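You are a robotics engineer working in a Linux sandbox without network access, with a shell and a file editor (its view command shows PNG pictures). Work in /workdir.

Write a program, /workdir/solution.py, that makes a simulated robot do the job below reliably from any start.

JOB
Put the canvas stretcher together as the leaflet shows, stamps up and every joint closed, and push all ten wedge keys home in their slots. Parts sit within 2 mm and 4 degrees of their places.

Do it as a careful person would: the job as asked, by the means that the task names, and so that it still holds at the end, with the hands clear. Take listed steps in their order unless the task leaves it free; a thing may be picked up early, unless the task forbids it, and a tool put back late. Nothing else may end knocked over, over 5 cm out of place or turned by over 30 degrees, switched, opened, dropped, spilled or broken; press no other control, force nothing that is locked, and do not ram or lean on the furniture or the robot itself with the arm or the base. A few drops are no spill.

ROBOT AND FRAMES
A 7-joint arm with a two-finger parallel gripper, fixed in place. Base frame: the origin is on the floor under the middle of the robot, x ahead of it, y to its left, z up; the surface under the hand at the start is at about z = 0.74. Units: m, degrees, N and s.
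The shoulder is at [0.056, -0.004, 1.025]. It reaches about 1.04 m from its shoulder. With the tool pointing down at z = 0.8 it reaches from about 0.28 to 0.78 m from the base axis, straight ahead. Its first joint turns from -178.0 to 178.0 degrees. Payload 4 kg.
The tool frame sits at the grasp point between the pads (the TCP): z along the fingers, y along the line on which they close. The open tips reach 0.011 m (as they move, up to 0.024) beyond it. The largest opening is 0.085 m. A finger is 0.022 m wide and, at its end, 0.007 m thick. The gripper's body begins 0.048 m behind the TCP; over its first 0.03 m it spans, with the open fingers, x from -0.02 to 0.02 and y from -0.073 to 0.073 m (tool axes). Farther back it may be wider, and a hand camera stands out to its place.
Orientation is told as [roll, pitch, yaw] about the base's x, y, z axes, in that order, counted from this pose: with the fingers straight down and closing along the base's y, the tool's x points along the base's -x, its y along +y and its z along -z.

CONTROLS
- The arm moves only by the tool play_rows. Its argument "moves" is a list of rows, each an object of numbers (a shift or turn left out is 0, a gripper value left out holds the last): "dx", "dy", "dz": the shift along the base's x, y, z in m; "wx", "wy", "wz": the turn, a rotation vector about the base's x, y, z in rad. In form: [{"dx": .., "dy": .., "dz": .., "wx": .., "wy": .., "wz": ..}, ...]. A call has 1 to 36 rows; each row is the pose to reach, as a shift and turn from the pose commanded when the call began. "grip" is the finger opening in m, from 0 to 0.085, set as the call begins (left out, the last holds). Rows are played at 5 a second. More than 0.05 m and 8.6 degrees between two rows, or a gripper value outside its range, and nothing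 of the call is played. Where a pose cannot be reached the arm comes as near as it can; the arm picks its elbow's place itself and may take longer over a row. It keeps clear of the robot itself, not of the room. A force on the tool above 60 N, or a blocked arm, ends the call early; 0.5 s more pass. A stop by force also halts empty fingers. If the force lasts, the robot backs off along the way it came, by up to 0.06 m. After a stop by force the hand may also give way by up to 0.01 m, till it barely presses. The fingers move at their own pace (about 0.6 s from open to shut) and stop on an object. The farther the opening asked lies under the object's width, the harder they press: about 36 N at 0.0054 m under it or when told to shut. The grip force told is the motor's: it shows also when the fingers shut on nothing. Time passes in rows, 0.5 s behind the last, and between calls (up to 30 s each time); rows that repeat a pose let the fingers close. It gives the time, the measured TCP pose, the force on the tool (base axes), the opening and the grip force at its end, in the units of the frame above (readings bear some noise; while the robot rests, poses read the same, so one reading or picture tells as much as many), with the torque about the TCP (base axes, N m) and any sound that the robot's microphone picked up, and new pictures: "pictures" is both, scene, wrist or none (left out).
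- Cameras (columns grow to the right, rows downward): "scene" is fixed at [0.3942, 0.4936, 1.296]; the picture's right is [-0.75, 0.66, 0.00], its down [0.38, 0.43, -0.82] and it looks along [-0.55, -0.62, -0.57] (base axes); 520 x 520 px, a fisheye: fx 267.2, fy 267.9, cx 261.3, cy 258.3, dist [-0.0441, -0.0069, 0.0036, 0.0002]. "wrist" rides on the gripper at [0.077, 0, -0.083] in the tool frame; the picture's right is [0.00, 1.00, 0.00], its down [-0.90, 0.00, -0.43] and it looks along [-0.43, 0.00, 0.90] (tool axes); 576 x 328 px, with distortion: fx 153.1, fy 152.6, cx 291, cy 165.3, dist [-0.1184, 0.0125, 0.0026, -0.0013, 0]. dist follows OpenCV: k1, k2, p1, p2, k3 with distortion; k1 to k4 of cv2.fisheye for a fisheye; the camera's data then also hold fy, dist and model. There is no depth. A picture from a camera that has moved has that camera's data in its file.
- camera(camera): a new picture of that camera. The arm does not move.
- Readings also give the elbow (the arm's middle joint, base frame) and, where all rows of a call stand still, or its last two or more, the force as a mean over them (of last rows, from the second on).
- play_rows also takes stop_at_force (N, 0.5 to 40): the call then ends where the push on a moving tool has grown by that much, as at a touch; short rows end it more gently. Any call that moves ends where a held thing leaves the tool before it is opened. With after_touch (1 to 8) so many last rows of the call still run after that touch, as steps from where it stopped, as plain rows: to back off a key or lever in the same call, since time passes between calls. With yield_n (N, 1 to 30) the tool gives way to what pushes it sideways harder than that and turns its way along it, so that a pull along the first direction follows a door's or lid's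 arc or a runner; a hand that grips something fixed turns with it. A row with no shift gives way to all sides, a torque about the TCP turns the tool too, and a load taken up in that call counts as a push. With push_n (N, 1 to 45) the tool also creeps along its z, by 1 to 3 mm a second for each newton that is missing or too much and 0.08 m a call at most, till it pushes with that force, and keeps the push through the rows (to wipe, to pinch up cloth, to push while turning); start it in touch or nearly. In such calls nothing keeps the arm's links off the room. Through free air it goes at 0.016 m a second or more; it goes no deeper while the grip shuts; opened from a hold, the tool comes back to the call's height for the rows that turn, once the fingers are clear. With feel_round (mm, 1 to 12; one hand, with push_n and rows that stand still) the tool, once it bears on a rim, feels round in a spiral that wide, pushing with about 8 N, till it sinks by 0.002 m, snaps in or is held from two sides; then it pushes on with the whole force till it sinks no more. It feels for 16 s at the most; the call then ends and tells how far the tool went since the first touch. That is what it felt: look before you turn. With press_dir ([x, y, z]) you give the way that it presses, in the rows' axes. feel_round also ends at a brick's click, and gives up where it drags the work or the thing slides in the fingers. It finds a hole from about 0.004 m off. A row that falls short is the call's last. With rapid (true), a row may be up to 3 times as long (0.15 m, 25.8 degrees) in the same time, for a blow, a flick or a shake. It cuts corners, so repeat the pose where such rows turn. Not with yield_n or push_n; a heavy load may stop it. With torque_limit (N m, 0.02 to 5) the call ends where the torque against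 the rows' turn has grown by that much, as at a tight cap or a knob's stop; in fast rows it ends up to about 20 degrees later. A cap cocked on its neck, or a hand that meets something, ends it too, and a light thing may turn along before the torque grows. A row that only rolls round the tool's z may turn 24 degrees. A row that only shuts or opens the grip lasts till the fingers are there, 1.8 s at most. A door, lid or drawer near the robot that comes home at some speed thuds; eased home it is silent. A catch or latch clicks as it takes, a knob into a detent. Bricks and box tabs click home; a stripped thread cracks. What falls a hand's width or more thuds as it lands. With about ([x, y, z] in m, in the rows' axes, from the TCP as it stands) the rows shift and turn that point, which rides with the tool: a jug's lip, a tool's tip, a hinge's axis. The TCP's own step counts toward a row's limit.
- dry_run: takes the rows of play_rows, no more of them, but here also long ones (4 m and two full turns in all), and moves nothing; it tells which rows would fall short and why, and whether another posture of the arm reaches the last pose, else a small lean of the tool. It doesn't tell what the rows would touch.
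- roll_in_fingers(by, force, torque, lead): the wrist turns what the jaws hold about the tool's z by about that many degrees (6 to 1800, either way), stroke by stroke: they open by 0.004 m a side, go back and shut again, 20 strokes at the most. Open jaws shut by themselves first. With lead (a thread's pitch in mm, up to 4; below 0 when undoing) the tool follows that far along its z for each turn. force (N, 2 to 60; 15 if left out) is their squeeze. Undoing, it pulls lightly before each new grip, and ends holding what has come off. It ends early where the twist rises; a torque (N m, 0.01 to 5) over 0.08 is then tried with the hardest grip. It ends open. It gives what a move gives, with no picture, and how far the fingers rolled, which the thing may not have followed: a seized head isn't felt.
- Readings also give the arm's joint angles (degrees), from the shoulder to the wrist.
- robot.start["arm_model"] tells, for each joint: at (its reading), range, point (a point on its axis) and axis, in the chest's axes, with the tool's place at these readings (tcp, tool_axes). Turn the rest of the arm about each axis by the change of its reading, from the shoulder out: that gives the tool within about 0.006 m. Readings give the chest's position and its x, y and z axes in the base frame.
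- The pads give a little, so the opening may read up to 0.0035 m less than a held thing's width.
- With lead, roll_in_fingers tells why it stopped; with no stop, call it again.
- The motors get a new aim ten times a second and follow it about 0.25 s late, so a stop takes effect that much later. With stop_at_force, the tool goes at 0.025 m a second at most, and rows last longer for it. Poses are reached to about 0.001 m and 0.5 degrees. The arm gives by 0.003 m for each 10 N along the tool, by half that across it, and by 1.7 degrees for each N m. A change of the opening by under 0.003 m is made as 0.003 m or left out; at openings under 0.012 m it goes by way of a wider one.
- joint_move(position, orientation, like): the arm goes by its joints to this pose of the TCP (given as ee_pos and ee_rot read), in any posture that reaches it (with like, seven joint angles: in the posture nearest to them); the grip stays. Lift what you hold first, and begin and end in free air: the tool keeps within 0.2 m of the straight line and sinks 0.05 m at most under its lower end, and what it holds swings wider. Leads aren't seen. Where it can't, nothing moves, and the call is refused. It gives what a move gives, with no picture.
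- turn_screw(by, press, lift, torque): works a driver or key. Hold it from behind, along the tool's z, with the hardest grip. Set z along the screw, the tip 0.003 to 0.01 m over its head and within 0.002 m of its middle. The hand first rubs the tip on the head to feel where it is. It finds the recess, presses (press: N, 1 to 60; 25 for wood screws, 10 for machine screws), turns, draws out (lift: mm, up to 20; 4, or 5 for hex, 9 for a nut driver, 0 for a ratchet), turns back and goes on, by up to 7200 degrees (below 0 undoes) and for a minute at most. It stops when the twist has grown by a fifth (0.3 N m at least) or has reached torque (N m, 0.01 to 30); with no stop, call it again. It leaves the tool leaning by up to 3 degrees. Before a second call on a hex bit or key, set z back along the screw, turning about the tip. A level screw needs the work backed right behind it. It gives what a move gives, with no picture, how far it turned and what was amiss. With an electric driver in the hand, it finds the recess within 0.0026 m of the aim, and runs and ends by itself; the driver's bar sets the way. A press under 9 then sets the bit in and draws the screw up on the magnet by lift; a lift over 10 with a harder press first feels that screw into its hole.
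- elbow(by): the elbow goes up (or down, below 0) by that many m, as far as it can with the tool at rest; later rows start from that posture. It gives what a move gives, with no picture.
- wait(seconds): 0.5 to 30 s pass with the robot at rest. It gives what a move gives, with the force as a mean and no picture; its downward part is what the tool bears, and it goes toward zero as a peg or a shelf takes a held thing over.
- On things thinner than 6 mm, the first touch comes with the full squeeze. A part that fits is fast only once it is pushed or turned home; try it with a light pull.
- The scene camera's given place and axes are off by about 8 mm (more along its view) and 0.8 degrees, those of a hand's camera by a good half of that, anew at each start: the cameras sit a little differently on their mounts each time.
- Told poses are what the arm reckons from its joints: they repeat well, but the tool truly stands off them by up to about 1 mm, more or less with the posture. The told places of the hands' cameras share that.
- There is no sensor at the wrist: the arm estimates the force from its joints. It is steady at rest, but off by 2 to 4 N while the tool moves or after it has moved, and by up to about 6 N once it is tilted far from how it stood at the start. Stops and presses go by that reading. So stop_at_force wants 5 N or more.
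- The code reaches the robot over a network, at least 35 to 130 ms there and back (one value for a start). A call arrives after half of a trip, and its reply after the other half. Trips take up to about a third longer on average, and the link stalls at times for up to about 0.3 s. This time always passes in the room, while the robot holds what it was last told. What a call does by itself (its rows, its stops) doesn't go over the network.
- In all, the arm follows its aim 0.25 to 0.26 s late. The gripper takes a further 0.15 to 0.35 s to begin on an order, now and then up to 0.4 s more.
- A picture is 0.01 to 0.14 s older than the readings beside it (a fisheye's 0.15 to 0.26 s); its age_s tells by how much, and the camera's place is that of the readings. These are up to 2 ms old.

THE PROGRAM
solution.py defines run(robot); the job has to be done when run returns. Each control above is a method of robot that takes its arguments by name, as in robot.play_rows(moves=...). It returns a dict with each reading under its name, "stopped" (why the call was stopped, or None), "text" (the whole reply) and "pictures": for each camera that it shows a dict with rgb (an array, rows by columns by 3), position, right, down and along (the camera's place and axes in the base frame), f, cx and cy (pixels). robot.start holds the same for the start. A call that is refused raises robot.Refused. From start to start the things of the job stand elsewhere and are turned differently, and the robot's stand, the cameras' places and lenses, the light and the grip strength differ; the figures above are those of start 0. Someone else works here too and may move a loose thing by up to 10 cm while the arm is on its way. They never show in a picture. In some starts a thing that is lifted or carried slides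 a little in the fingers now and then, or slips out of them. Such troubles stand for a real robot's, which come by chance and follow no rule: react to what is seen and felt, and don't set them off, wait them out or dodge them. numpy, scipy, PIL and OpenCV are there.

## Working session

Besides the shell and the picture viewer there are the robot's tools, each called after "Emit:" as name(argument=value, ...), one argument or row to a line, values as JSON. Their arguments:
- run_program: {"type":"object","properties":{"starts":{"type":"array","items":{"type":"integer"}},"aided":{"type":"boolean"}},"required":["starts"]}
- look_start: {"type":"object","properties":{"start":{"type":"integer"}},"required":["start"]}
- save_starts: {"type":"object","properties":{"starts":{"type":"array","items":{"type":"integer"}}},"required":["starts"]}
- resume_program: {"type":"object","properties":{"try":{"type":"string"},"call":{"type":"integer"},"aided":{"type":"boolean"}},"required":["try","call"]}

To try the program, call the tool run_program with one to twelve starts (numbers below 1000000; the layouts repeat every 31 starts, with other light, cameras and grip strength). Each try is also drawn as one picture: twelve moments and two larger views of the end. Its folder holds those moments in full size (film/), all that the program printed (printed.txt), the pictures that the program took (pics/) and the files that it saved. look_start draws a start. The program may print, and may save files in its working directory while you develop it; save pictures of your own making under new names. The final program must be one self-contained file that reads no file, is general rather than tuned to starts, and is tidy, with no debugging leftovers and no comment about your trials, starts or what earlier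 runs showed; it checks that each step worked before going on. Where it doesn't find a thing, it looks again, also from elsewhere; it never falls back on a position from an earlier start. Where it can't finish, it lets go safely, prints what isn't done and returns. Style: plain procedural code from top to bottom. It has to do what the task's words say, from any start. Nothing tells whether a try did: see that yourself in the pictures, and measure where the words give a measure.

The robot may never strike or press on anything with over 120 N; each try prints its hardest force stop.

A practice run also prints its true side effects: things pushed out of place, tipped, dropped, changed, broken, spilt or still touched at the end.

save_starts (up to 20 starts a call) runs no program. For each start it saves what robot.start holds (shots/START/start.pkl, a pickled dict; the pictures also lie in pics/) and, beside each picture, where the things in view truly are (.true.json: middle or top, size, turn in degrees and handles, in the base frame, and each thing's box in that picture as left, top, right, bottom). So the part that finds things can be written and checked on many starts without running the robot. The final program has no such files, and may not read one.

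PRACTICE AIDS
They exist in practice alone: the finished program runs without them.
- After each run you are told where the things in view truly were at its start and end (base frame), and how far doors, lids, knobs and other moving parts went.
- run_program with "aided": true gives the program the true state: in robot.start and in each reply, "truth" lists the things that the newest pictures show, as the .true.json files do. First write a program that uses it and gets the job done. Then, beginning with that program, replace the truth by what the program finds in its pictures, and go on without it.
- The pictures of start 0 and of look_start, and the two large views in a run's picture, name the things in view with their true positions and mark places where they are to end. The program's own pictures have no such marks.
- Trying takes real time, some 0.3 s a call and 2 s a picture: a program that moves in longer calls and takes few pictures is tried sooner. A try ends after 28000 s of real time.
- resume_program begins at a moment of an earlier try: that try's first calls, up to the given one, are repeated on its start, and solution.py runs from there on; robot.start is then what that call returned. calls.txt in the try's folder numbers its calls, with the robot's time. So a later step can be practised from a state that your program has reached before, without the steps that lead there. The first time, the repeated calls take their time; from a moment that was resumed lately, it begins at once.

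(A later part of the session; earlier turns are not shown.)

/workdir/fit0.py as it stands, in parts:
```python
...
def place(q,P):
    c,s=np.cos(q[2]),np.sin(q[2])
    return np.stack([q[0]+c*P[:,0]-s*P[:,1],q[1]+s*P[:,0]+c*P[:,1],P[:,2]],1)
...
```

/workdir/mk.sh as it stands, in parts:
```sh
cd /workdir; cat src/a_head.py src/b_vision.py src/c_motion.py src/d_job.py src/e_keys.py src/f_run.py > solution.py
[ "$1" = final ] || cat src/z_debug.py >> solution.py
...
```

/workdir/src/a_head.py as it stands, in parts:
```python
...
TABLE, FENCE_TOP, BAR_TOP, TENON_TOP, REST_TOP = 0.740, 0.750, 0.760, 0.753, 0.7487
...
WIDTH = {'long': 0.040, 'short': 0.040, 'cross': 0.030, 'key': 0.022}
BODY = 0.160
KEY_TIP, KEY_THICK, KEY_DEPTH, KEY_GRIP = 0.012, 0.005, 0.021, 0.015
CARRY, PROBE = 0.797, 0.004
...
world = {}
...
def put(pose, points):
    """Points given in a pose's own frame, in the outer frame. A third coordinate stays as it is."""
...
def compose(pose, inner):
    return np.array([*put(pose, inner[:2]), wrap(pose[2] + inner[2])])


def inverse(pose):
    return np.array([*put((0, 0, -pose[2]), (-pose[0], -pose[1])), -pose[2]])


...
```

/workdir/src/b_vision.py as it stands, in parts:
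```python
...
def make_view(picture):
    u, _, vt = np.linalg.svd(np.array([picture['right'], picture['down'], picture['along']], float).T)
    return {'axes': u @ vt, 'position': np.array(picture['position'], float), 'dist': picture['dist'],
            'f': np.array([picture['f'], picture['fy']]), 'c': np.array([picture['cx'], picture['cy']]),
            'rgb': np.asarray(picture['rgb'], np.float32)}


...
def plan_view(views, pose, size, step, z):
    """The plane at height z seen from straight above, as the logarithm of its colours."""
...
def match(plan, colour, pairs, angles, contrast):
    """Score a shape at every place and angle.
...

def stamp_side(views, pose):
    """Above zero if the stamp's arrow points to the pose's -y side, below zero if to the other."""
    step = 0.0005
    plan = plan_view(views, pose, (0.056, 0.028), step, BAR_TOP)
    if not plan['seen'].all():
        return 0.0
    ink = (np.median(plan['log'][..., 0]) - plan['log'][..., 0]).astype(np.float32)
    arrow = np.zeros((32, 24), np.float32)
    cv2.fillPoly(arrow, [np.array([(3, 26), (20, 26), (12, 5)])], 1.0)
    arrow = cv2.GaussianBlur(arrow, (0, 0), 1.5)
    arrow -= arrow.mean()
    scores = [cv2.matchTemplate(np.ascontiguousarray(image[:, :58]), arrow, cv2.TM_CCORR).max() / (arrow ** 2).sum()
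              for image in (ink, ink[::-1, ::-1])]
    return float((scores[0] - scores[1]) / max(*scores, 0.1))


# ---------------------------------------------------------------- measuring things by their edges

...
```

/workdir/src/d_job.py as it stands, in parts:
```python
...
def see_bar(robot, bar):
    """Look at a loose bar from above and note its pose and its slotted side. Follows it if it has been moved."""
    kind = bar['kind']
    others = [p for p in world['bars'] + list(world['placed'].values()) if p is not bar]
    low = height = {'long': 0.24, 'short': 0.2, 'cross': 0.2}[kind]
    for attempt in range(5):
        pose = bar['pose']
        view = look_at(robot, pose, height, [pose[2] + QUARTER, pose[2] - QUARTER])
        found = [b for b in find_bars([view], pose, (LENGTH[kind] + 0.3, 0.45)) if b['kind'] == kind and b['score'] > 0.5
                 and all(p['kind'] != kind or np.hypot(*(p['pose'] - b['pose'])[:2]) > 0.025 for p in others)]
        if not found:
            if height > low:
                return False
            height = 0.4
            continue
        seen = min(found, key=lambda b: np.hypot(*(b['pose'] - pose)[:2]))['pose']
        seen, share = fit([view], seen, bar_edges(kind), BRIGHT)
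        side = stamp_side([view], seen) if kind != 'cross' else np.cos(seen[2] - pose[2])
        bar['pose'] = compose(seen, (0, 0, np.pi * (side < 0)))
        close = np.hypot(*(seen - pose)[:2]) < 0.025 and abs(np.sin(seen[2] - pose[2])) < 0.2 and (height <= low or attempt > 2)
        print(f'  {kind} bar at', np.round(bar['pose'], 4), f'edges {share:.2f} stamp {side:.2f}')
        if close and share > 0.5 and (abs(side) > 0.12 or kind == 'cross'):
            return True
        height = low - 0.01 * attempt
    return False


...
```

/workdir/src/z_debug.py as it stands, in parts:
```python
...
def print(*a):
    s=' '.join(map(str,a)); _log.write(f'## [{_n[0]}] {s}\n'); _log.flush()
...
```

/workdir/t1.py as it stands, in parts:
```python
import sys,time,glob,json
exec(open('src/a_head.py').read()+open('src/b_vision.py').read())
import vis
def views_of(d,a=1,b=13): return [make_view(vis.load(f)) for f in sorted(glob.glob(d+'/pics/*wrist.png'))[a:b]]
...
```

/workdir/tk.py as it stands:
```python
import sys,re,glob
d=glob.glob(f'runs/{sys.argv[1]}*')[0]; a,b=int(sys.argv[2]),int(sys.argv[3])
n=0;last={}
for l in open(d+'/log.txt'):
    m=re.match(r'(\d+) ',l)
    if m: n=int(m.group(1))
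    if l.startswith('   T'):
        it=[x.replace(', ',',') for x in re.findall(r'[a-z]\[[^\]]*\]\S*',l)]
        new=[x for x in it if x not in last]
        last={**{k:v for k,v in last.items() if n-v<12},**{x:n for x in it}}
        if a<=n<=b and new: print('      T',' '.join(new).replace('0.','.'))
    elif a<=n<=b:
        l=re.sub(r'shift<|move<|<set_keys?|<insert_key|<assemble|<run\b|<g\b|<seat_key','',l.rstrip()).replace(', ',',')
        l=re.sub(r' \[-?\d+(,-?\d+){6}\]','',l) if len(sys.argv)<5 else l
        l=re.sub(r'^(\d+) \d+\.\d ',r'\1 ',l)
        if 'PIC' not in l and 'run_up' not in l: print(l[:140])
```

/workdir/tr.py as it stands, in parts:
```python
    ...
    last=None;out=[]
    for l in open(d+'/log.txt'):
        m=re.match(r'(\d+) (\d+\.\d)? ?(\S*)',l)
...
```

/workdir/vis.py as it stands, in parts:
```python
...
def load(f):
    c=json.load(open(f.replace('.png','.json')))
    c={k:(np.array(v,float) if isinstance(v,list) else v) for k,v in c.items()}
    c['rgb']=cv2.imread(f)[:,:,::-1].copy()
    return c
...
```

View /workdir/v/w.png

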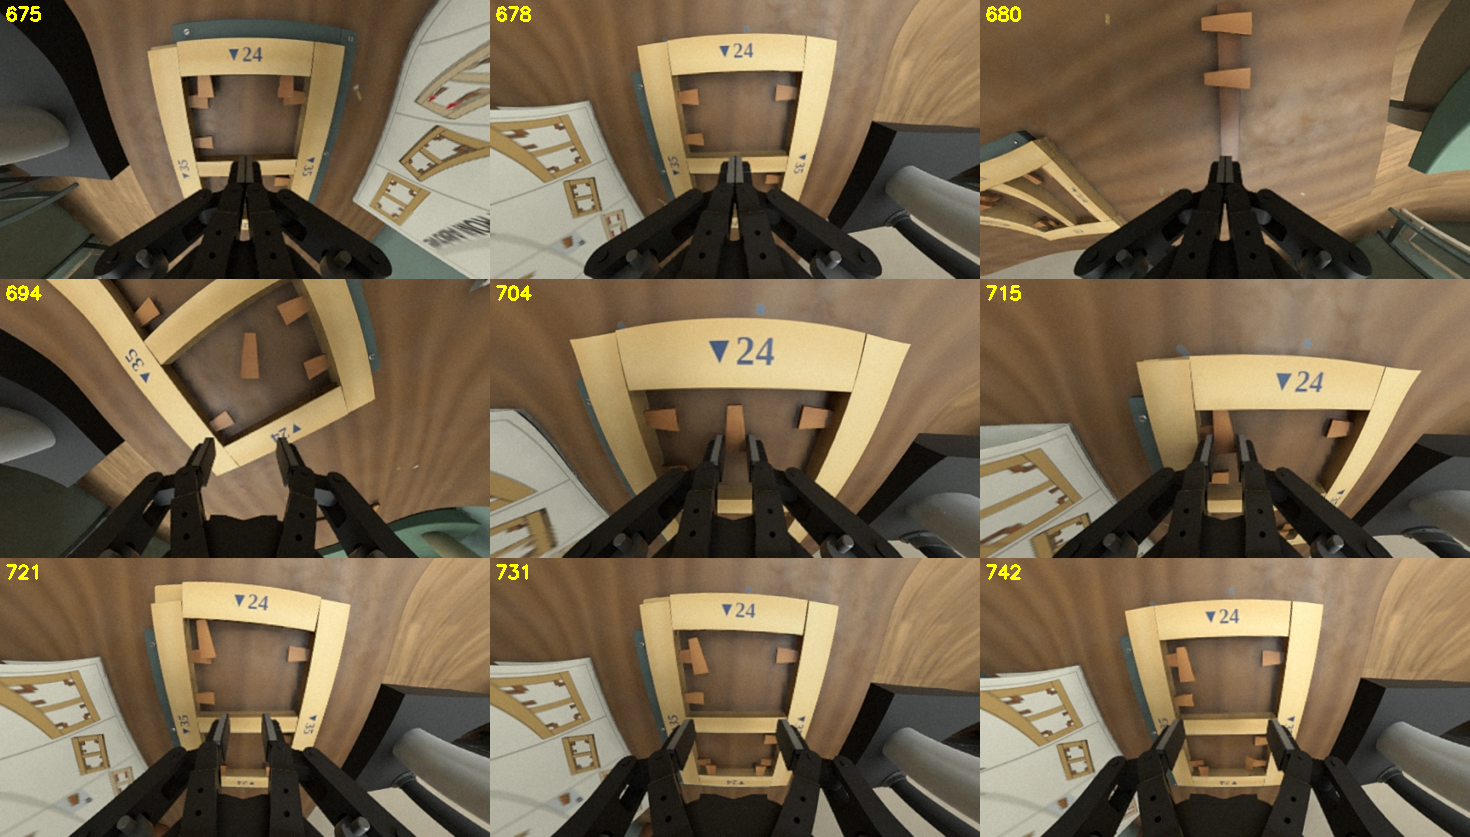

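```bash
cd /workdir; python tk.py 018 156 185 J | cut -c1-150; python tk.py 018 270 293 J | cut -c1-150
```

```text
156 travel d=[-120.3,-450.2,0.4] [0.4475,-0.0283,0.7977] [0.0,-0.8,0.1] F[-0.3,-0.4,-1.7] op0.0221 [24,37,41,118,-41,38,-135]
157 feel d=[0.4,-0.1,-42.4] [0.448,-0.0282,0.763] [0.0,-0.8,0.1] F[-1.4,0.8,0.3] op0.0221 [21,41,36,119,-46,33,-130] stopped in row 6: the f
      T w[.434,-.028,.743]91/0
## [158]   in the hand: 0.1 and -0.1 mm,2.0 degrees off,edges 0.90
159 insert_key d=[0.0,0.0,4.0] [0.4481,-0.0283,0.7671] [0.0,-0.8,-2.0] F[-1.2,1.1,-0.2] op0.0221 [22,41,38,119,-46,34,-132]
      T w[.434,-.028,.747]89/0
160 find_slot d=[-4.0,-0.8,-0.1] [0.4435,-0.029,0.7674] [0.0,-0.8,-2.0] F[-0.9,0.9,0.3] op0.0221 [22,41,37,120,-47,33,-132]
      T w[.429,-.029,.747]89/0
      T w[.428,-.029,.747]89/0
      T w[.426,-.029,.747]89/0
      T w[.423,-.029,.746]89/0
      T w[.422,-.029,.747]89/0
      T w[.42,-.028,.747]89/0
      T w[.418,-.029,.746]89/0
      T w[.417,-.029,.746]89/0
168 find_slot d=[-5.2,-0.0,0.0] [0.4255,-0.0295,0.7669] [0.0,-0.8,-2.0] F[-0.4,1.1,-1.1] op0.0221 [21,39,37,123,-48,31,-130]
      T l[.37,-.071,.75]90/0 w[.411,-.029,.747]89/0
## [169]   at 3.5 mm the key is 4.1 mm in
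170 insert_key d=[-15.9,-0.0,0.0] [0.4095,-0.0291,0.7672] [0.0,-0.8,-2.0] F[-0.2,0.6,-0.3] op0.0221 [21,38,36,126,-49,29,-128]
      T c[.47,-.07,.75]-180/0 l[.369,-.071,.75]90/0 w[.395,-.028,.746]89/0
171 grip<let_go d=[0.0,0.0,0.0] [0.4095,-0.0288,0.7673] [0.0,-0.8,-2.0] F[-0.5,1.5,-0.2] op0.0303 [21,38,36,126,-49,29,-128]
      T c[.47,-.071,.75]-179/0 l[.369,-.073,.75]90/0 w[.394,-.18,.746]91/2 w[.547,-.177,.746]-90/2 w[.395,-.03,.746]89/2
172 let_go d=[-0.4,0.0,30.0] [0.4094,-0.0293,0.7974] [0.0,-0.9,-2.0] F[0.2,0.0,-0.4] op0.0309 [25,34,41,125,-43,34,-133]
      T s[.47,-.227,.75]-179/0 c[.47,-.072,.75]-179/0 w[.395,-.031,.746]89/2
173 rise<let_go d=[0.0,0.0,17.6] [0.4091,-0.0285,0.8152] [0.0,-0.8,-2.0] F[-0.2,-0.8,-0.8] op0.0309 [27,32,45,124,-39,36,-136]
174 travel<look_at<see_side d=[63.7,-42.5,31.8] [0.4728,-0.0721,0.8458] [0.2,0.0,0.4] F[-0.1,-0.6,-2.3] op0.0309 [21,36,47,109,-34,49,-136]
## [175]   key 3.0 mm short of home,0.1 mm aside,-0.1 degrees
176 travel<pinch d=[-89.8,40.9,-45.8] [0.3828,-0.0302,0.8005] [-0.4,-0.1,90.3] F[-0.2,-0.3,-0.2] op0.084 [7,28,17,129,-20,25,-63]
177 pinch d=[0.2,-1.0,-23.0] [0.3832,-0.0317,0.7776] [0.2,0.0,90.3] F[0.5,0.4,0.6] op0.084 [5,31,15,129,-22,21,-61]
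178 feel<pinch d=[-0.2,0.5,-20.1] [0.3834,-0.0313,0.7572] [0.1,0.0,90.2] F[0.4,0.6,-1.2] op0.084 [3,35,12,129,-24,17,-59]
179 grip<pinch d=[0.0,0.0,0.0] [0.3831,-0.0313,0.7573] [0.2,-0.1,90.2] F[0.5,0.8,-1.1] op0.0673 [3,35,12,129,-24,17,-59]
      T s[.47,.085,.75]0/0 l[.37,-.073,.75]90/0 w[.393,-.03,.746]90/1
## [179]   pinched to 67.3 mm
180 feel<pinch d=[20.0,0.1,-0.0] [0.3841,-0.0307,0.7573] [0.6,-0.1,89.9] F[0.0,0.9,-0.9] op0.0673 [3,35,12,129,-24,18,-60] stopped in row 2:
      T w[.394,-.18,.746]90/2 w[.394,-.03,.746]90/1
181 grip<let_go<pinch d=[0.0,0.0,0.0] [0.3843,-0.0317,0.7572] [0.1,-0.2,90.4] F[0.8,0.4,-1.4] op0.0748 [3,35,12,129,-24,17,-59]
      T l[.37,-.074,.75]90/0 w[.394,-.181,.746]91/2 w[.394,-.031,.746]90/2
182 let_go<pinch d=[0.1,-0.1,30.0] [0.3841,-0.0314,0.7874] [0.1,-0.2,90.4] F[0.1,0.6,-0.4] op0.0748 [6,30,16,128,-21,23,-61]
183 rise<let_go<pinch d=[0.0,0.0,27.6] [0.3844,-0.0316,0.815] [0.0,-0.2,90.4] F[0.1,1.0,0.2] op0.0748 [9,26,20,127,-18,28,-64]
184 travel<look_at<see_side d=[87.3,-42.1,32.0] [0.4721,-0.0739,0.8466] [-0.1,0.2,0.2] F[-0.8,1.0,0.1] op0.0748 [22,36,48,109,-35,50,-135]
## [185]   key 0.8 mm short of home,-1.1 mm aside,-2.6 degrees
270 find_slot d=[-5.5,-0.0,0.0] [0.4259,0.0316,0.7683] [0.1,-0.8,1.0] F[0.2,0.4,-1.5] op0.0221 [-22,42,-39,121,51,33,126]
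      T l[.369,-.074,.75]90/0 w[.394,-.181,.746]91/2 w[.411,.031,.747]90/1 w[.392,-.031,.746]90/2
## [271]   at 4.2 mm the key is 1.7 mm in
272 find_slot d=[3.4,0.0,-0.0] [0.429,0.0321,0.7679] [0.1,-0.7,1.0] F[-0.8,-0.1,-1.0] op0.0221 [-22,43,-39,120,51,33,126]
      T w[.415,.031,.747]90/1 w[.393,-.031,.746]90/2
273 find_slot d=[12.7,-0.3,-0.8] [0.4414,0.0315,0.7669] [0.1,-0.7,1.0] F[0.0,0.2,-0.7] op0.0221 [-22,44,-39,118,50,35,128]
      T w[.427,.031,.746]90/1
      T w[.425,.03,.746]90/1
      T w[.423,.031,.746]90/1
      T w[.421,.031,.746]90/1
      T w[.417,.031,.746]90/1
      T w[.416,.03,.746]90/1
      T w[.414,.031,.746]90/1
281 find_slot d=[-5.1,-0.0,0.0] [0.4229,0.0324,0.7674] [0.0,-0.8,1.0] F[-0.3,1.0,-0.7] op0.0221 [-22,42,-39,121,52,33,126]
      T w[.409,.031,.746]90/1
## [282]   at 3.8 mm the key is 5.0 mm in
283 insert_key d=[-15.0,-0.0,0.0] [0.4081,0.032,0.767] [0.0,-0.8,1.0] F[-0.4,0.5,-0.8] op0.0221 [-22,41,-38,124,53,31,124]
      T c[.47,-.073,.75]-178/0 l[.368,-.076,.75]91/0 w[.393,-.182,.746]91/2 w[.394,.031,.746]90/1 w[.391,-.032,.746]91/2
284 grip<let_go d=[0.0,0.0,0.0] [0.4082,0.032,0.767] [0.0,-0.8,1.0] F[-0.2,0.5,-0.7] op0.0309 [-22,41,-38,124,53,31,124]
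      T w[.394,.031,.746]90/2
285 let_go d=[-0.4,-0.0,30.0] [0.4076,0.0321,0.7971] [0.0,-0.8,1.0] F[-0.9,1.0,-0.7] op0.0309 [-26,38,-43,123,47,35,128]
286 rise<let_go d=[0.0,0.0,17.9] [0.4079,0.0321,0.8155] [0.0,-0.8,1.1] F[0.7,1.2,-1.3] op0.0309 [-28,36,-47,122,44,38,131]
287 travel<look_at<see_side d=[64.2,-106.4,31.5] [0.4717,-0.0749,0.8461] [0.0,0.1,0.2] F[-0.8,0.7,-0.4] op0.0309 [-43,40,-50,107,40,52,153]
      T s[.47,-.228,.75]-178/0
## [288]   key 4.5 mm short of home,0.3 mm aside,-3.0 degrees
289 travel<pinch d=[-90.3,107.8,-46.1] [0.3823,0.0334,0.8011] [0.1,-0.4,-89.2] F[-0.7,-0.4,-0.8] op0.0853 [-9,29,-20,127,24,26,60]
290 pinch d=[-0.9,-0.5,-23.6] [0.3812,0.0334,0.7768] [0.0,0.1,-89.2] F[-0.3,0.5,-0.9] op0.0853 [-7,33,-17,128,27,21,58]
291 feel<pinch d=[0.2,-0.5,-19.3] [0.3817,0.032,0.7577] [0.0,0.1,-89.2] F[-0.5,0.6,-1.3] op0.0853 [-5,36,-14,129,29,17,56]
292 grip<pinch d=[0.0,0.0,0.0] [0.3819,0.032,0.7579] [-0.1,0.0,-89.4] F[-1.3,1.1,-1.8] op0.0673 [-5,36,-14,129,28,17,56]
      T l[.369,-.076,.75]90/0 w[.394,-.183,.746]91/2 w[.392,.032,.746]90/1 w[.392,-.032,.746]90/2
## [292]   pinched to 67.3 mm
293 feel<pinch d=[20.0,0.3,-0.0] [0.3838,0.0323,0.7577] [-0.3,0.0,-89.8] F[-2.3,2.3,-1.4] op0.0673 [-5,36,-14,128,28,18,56] stopped in row 2
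      T l[.37,-.075,.75]90/0 w[.394,-.182,.746]90/2 w[.394,.032,.746]90/0 w[.394,-.032,.746]90/2
```

```bash
cd /workdir; python - <<'E'
s=open('src/b_vision.py').read()
a=s.index("def stamp_side"); b=s.index("# ---------------------------------------------------------------- measuring things by their edges")
s=s[:a]+'''def find_arrow(view, pose):
    """How well the stamp's arrow shows on a bar of this pose, and how far it lies along the bar from its place."""
    step = 0.0005
    plan = plan_view([view], compose(pose, (ARROW, 0, 0)), (0.028, 0.026), step, BAR_TOP)
    if not plan['seen'].all():
        return 0.0, 0.0
    ink = (np.median(plan['log'][..., 0]) - plan['log'][..., 0]).astype(np.float32)
    arrow = np.zeros((32, 25), np.float32)
    cv2.fillPoly(arrow, [np.array([(3, 26), (21, 26), (12, 5)])], 1.0)
    arrow = cv2.GaussianBlur(arrow, (0, 0), 1.5)
    arrow -= arrow.mean()
    scores = cv2.matchTemplate(ink, arrow, cv2.TM_CCORR).max(0) / (arrow ** 2).sum()
    k = np.clip(scores.argmax(), 1, len(scores) - 2)
    before, top, after = scores[k - 1:k + 2]
    k = k + np.clip(0.5 * (before - after) / (before - 2 * top + after - 1e-9), -1, 1)
    return float(top), float((k - (len(scores) - 1) / 2) * step)


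def stamp_side(view, pose):
    """Above zero if the stamp's arrow points to the pose's -y side, below zero if to the other."""
    one, other = [find_arrow(view, compose(pose, (0, 0, turn)))[0] for turn in (0, np.pi)]
    return (one - other) / max(one, other, 0.1) if one and other else 0.0


'''+s[b:]
open('src/b_vision.py','w').write(s)
s=open('src/a_head.py').read()
s=s.replace("BODY = 0.160\n","BODY, ARROW = 0.160, -0.012\n")
open('src/a_head.py','w').write(s)
s=open('src/d_job.py').read()
s=s.replace("stamp_side([view], seen)","stamp_side(view, seen)")
open('src/d_job.py','w').write(s)
E
cat > t3.py <<'E'
from t1 import *
import pickle,re
for d in ('runs/016_start1','runs/016_start5'):
    world.update(pickle.load(open(d+'/w_end.pkl','rb')))
    V=views_of(d,1,999); L=open(d+'/log.txt').read().splitlines()
    pics=[int(l.split()[0]) for l in L if ' PIC ' in l]
    for l in L:
        m=re.match(r'## \[(\d+)\]\s+(long|short) bar at \[(.*)\]',l)
        if m:
            v=V[pics.index(int(m.group(1)))]; p=np.array(m.group(3).split(),float)
            a=find_arrow(v,p); print(m.group(2),'%.2f %.2f side %.2f'%(a[0],(a[1]+ARROW)*1000,stamp_side(v,p)), 'cam',np.round(put(inverse(p),v['position'])*1000), round(np.cos(np.arctan2(v['axes'][1,0],v['axes'][0,0])-p[2]),1))
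E
python t3.py
```

```text
short 0.94 -13.28 side 0.50 cam [  3.  -1. 960.] -1.0
long 0.87 -13.20 side 0.71 cam [   2.    1. 1000.] 1.0
long 0.90 -13.25 side 0.72 cam [ 1.000e+00 -0.000e+00  1.001e+03] 1.0
short 0.87 -13.21 side 0.50 cam [  2.   1. 959.] -1.0
short 0.98 -13.28 side 0.58 cam [  1.   0. 960.] 1.0
short 0.95 -13.08 side 0.47 cam [  1.  -0. 960.] -1.0
short 0.98 -13.42 side 0.51 cam [ -2.  -2. 961.] 1.0
long 0.84 -13.44 side 0.71 cam [ 2.000e+00 -1.000e+00  1.001e+03] 1.0
long 0.75 -13.20 side 0.61 cam [ -1. -36. 997.] -1.0
long 0.87 -13.37 side 0.78 cam [  -2.    0. 1001.] 1.0
long 1.00 -13.65 side 0.71 cam [  27.  -36. 1000.] 1.0
long 0.88 -12.77 side 0.71 cam [  0.   1. 999.] 1.0
short 0.85 -13.47 side 0.59 cam [ -0.   0. 961.] 1.0
short 0.92 -13.36 side 0.58 cam [  1.   1. 960.] 1.0
short 0.93 -13.28 side 0.54 cam [ -2.  -2. 959.] -1.0
short 0.94 -13.36 side 0.52 cam [ -1.  -1. 960.] 1.0
long 0.69 -12.62 side 0.66 cam [   2.    0. 1000.] -1.0
long 0.77 -13.67 side 0.71 cam [  -1.   -0. 1000.] 1.0
```

```bash
cd /workdir; sed -i 's/BODY, ARROW = 0.160, -0.012/BODY, ARROW = 0.160, -0.0133/' src/a_head.py; python - <<'E'
import cv2,numpy as np,glob
fs=['runs/018_start1/pics/721_wrist.png','runs/018_start1/pics/715_wrist.png']+[sorted(glob.glob(f'runs/013_start{s}/pics/*wrist.png'))[6] for s in (0,3,8,14)]
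rows=[]
for f in fs:
    im=cv2.imread(f)[:220,60:516]; L=np.log(im[...,::-1]+6.)
    rg=L[...,0]-L[...,1]; t=np.percentile(rg,70)
    O=2*L[...,0]-L[...,2]; K=O-3*np.maximum(0,t-0.05-rg)
    m=np.median(K[rg>t-0.03])
    g=lambda x:cv2.cvtColor(np.clip(x*255,0,255).astype(np.uint8),cv2.COLOR_GRAY2BGR)
    rows.append(np.hstack([im,g((rg-t)*2+0.7),g((K-m)*0.7+0.4)])); print(f,t)
cv2.imwrite('v/a.png',np.vstack(rows))
E
```

```text
runs/018_start1/pics/721_wrist.png 0.2213070035069089
runs/018_start1/pics/715_wrist.png 0.23767165187711914
runs/013_start0/pics/014_wrist.png 0.14660347419187492
runs/013_start3/pics/014_wrist.png 0.19329058816452793
runs/013_start8/pics/014_wrist.png 0.14921239818667598
runs/013_start14/pics/014_wrist.png 0.2076393647782444
```

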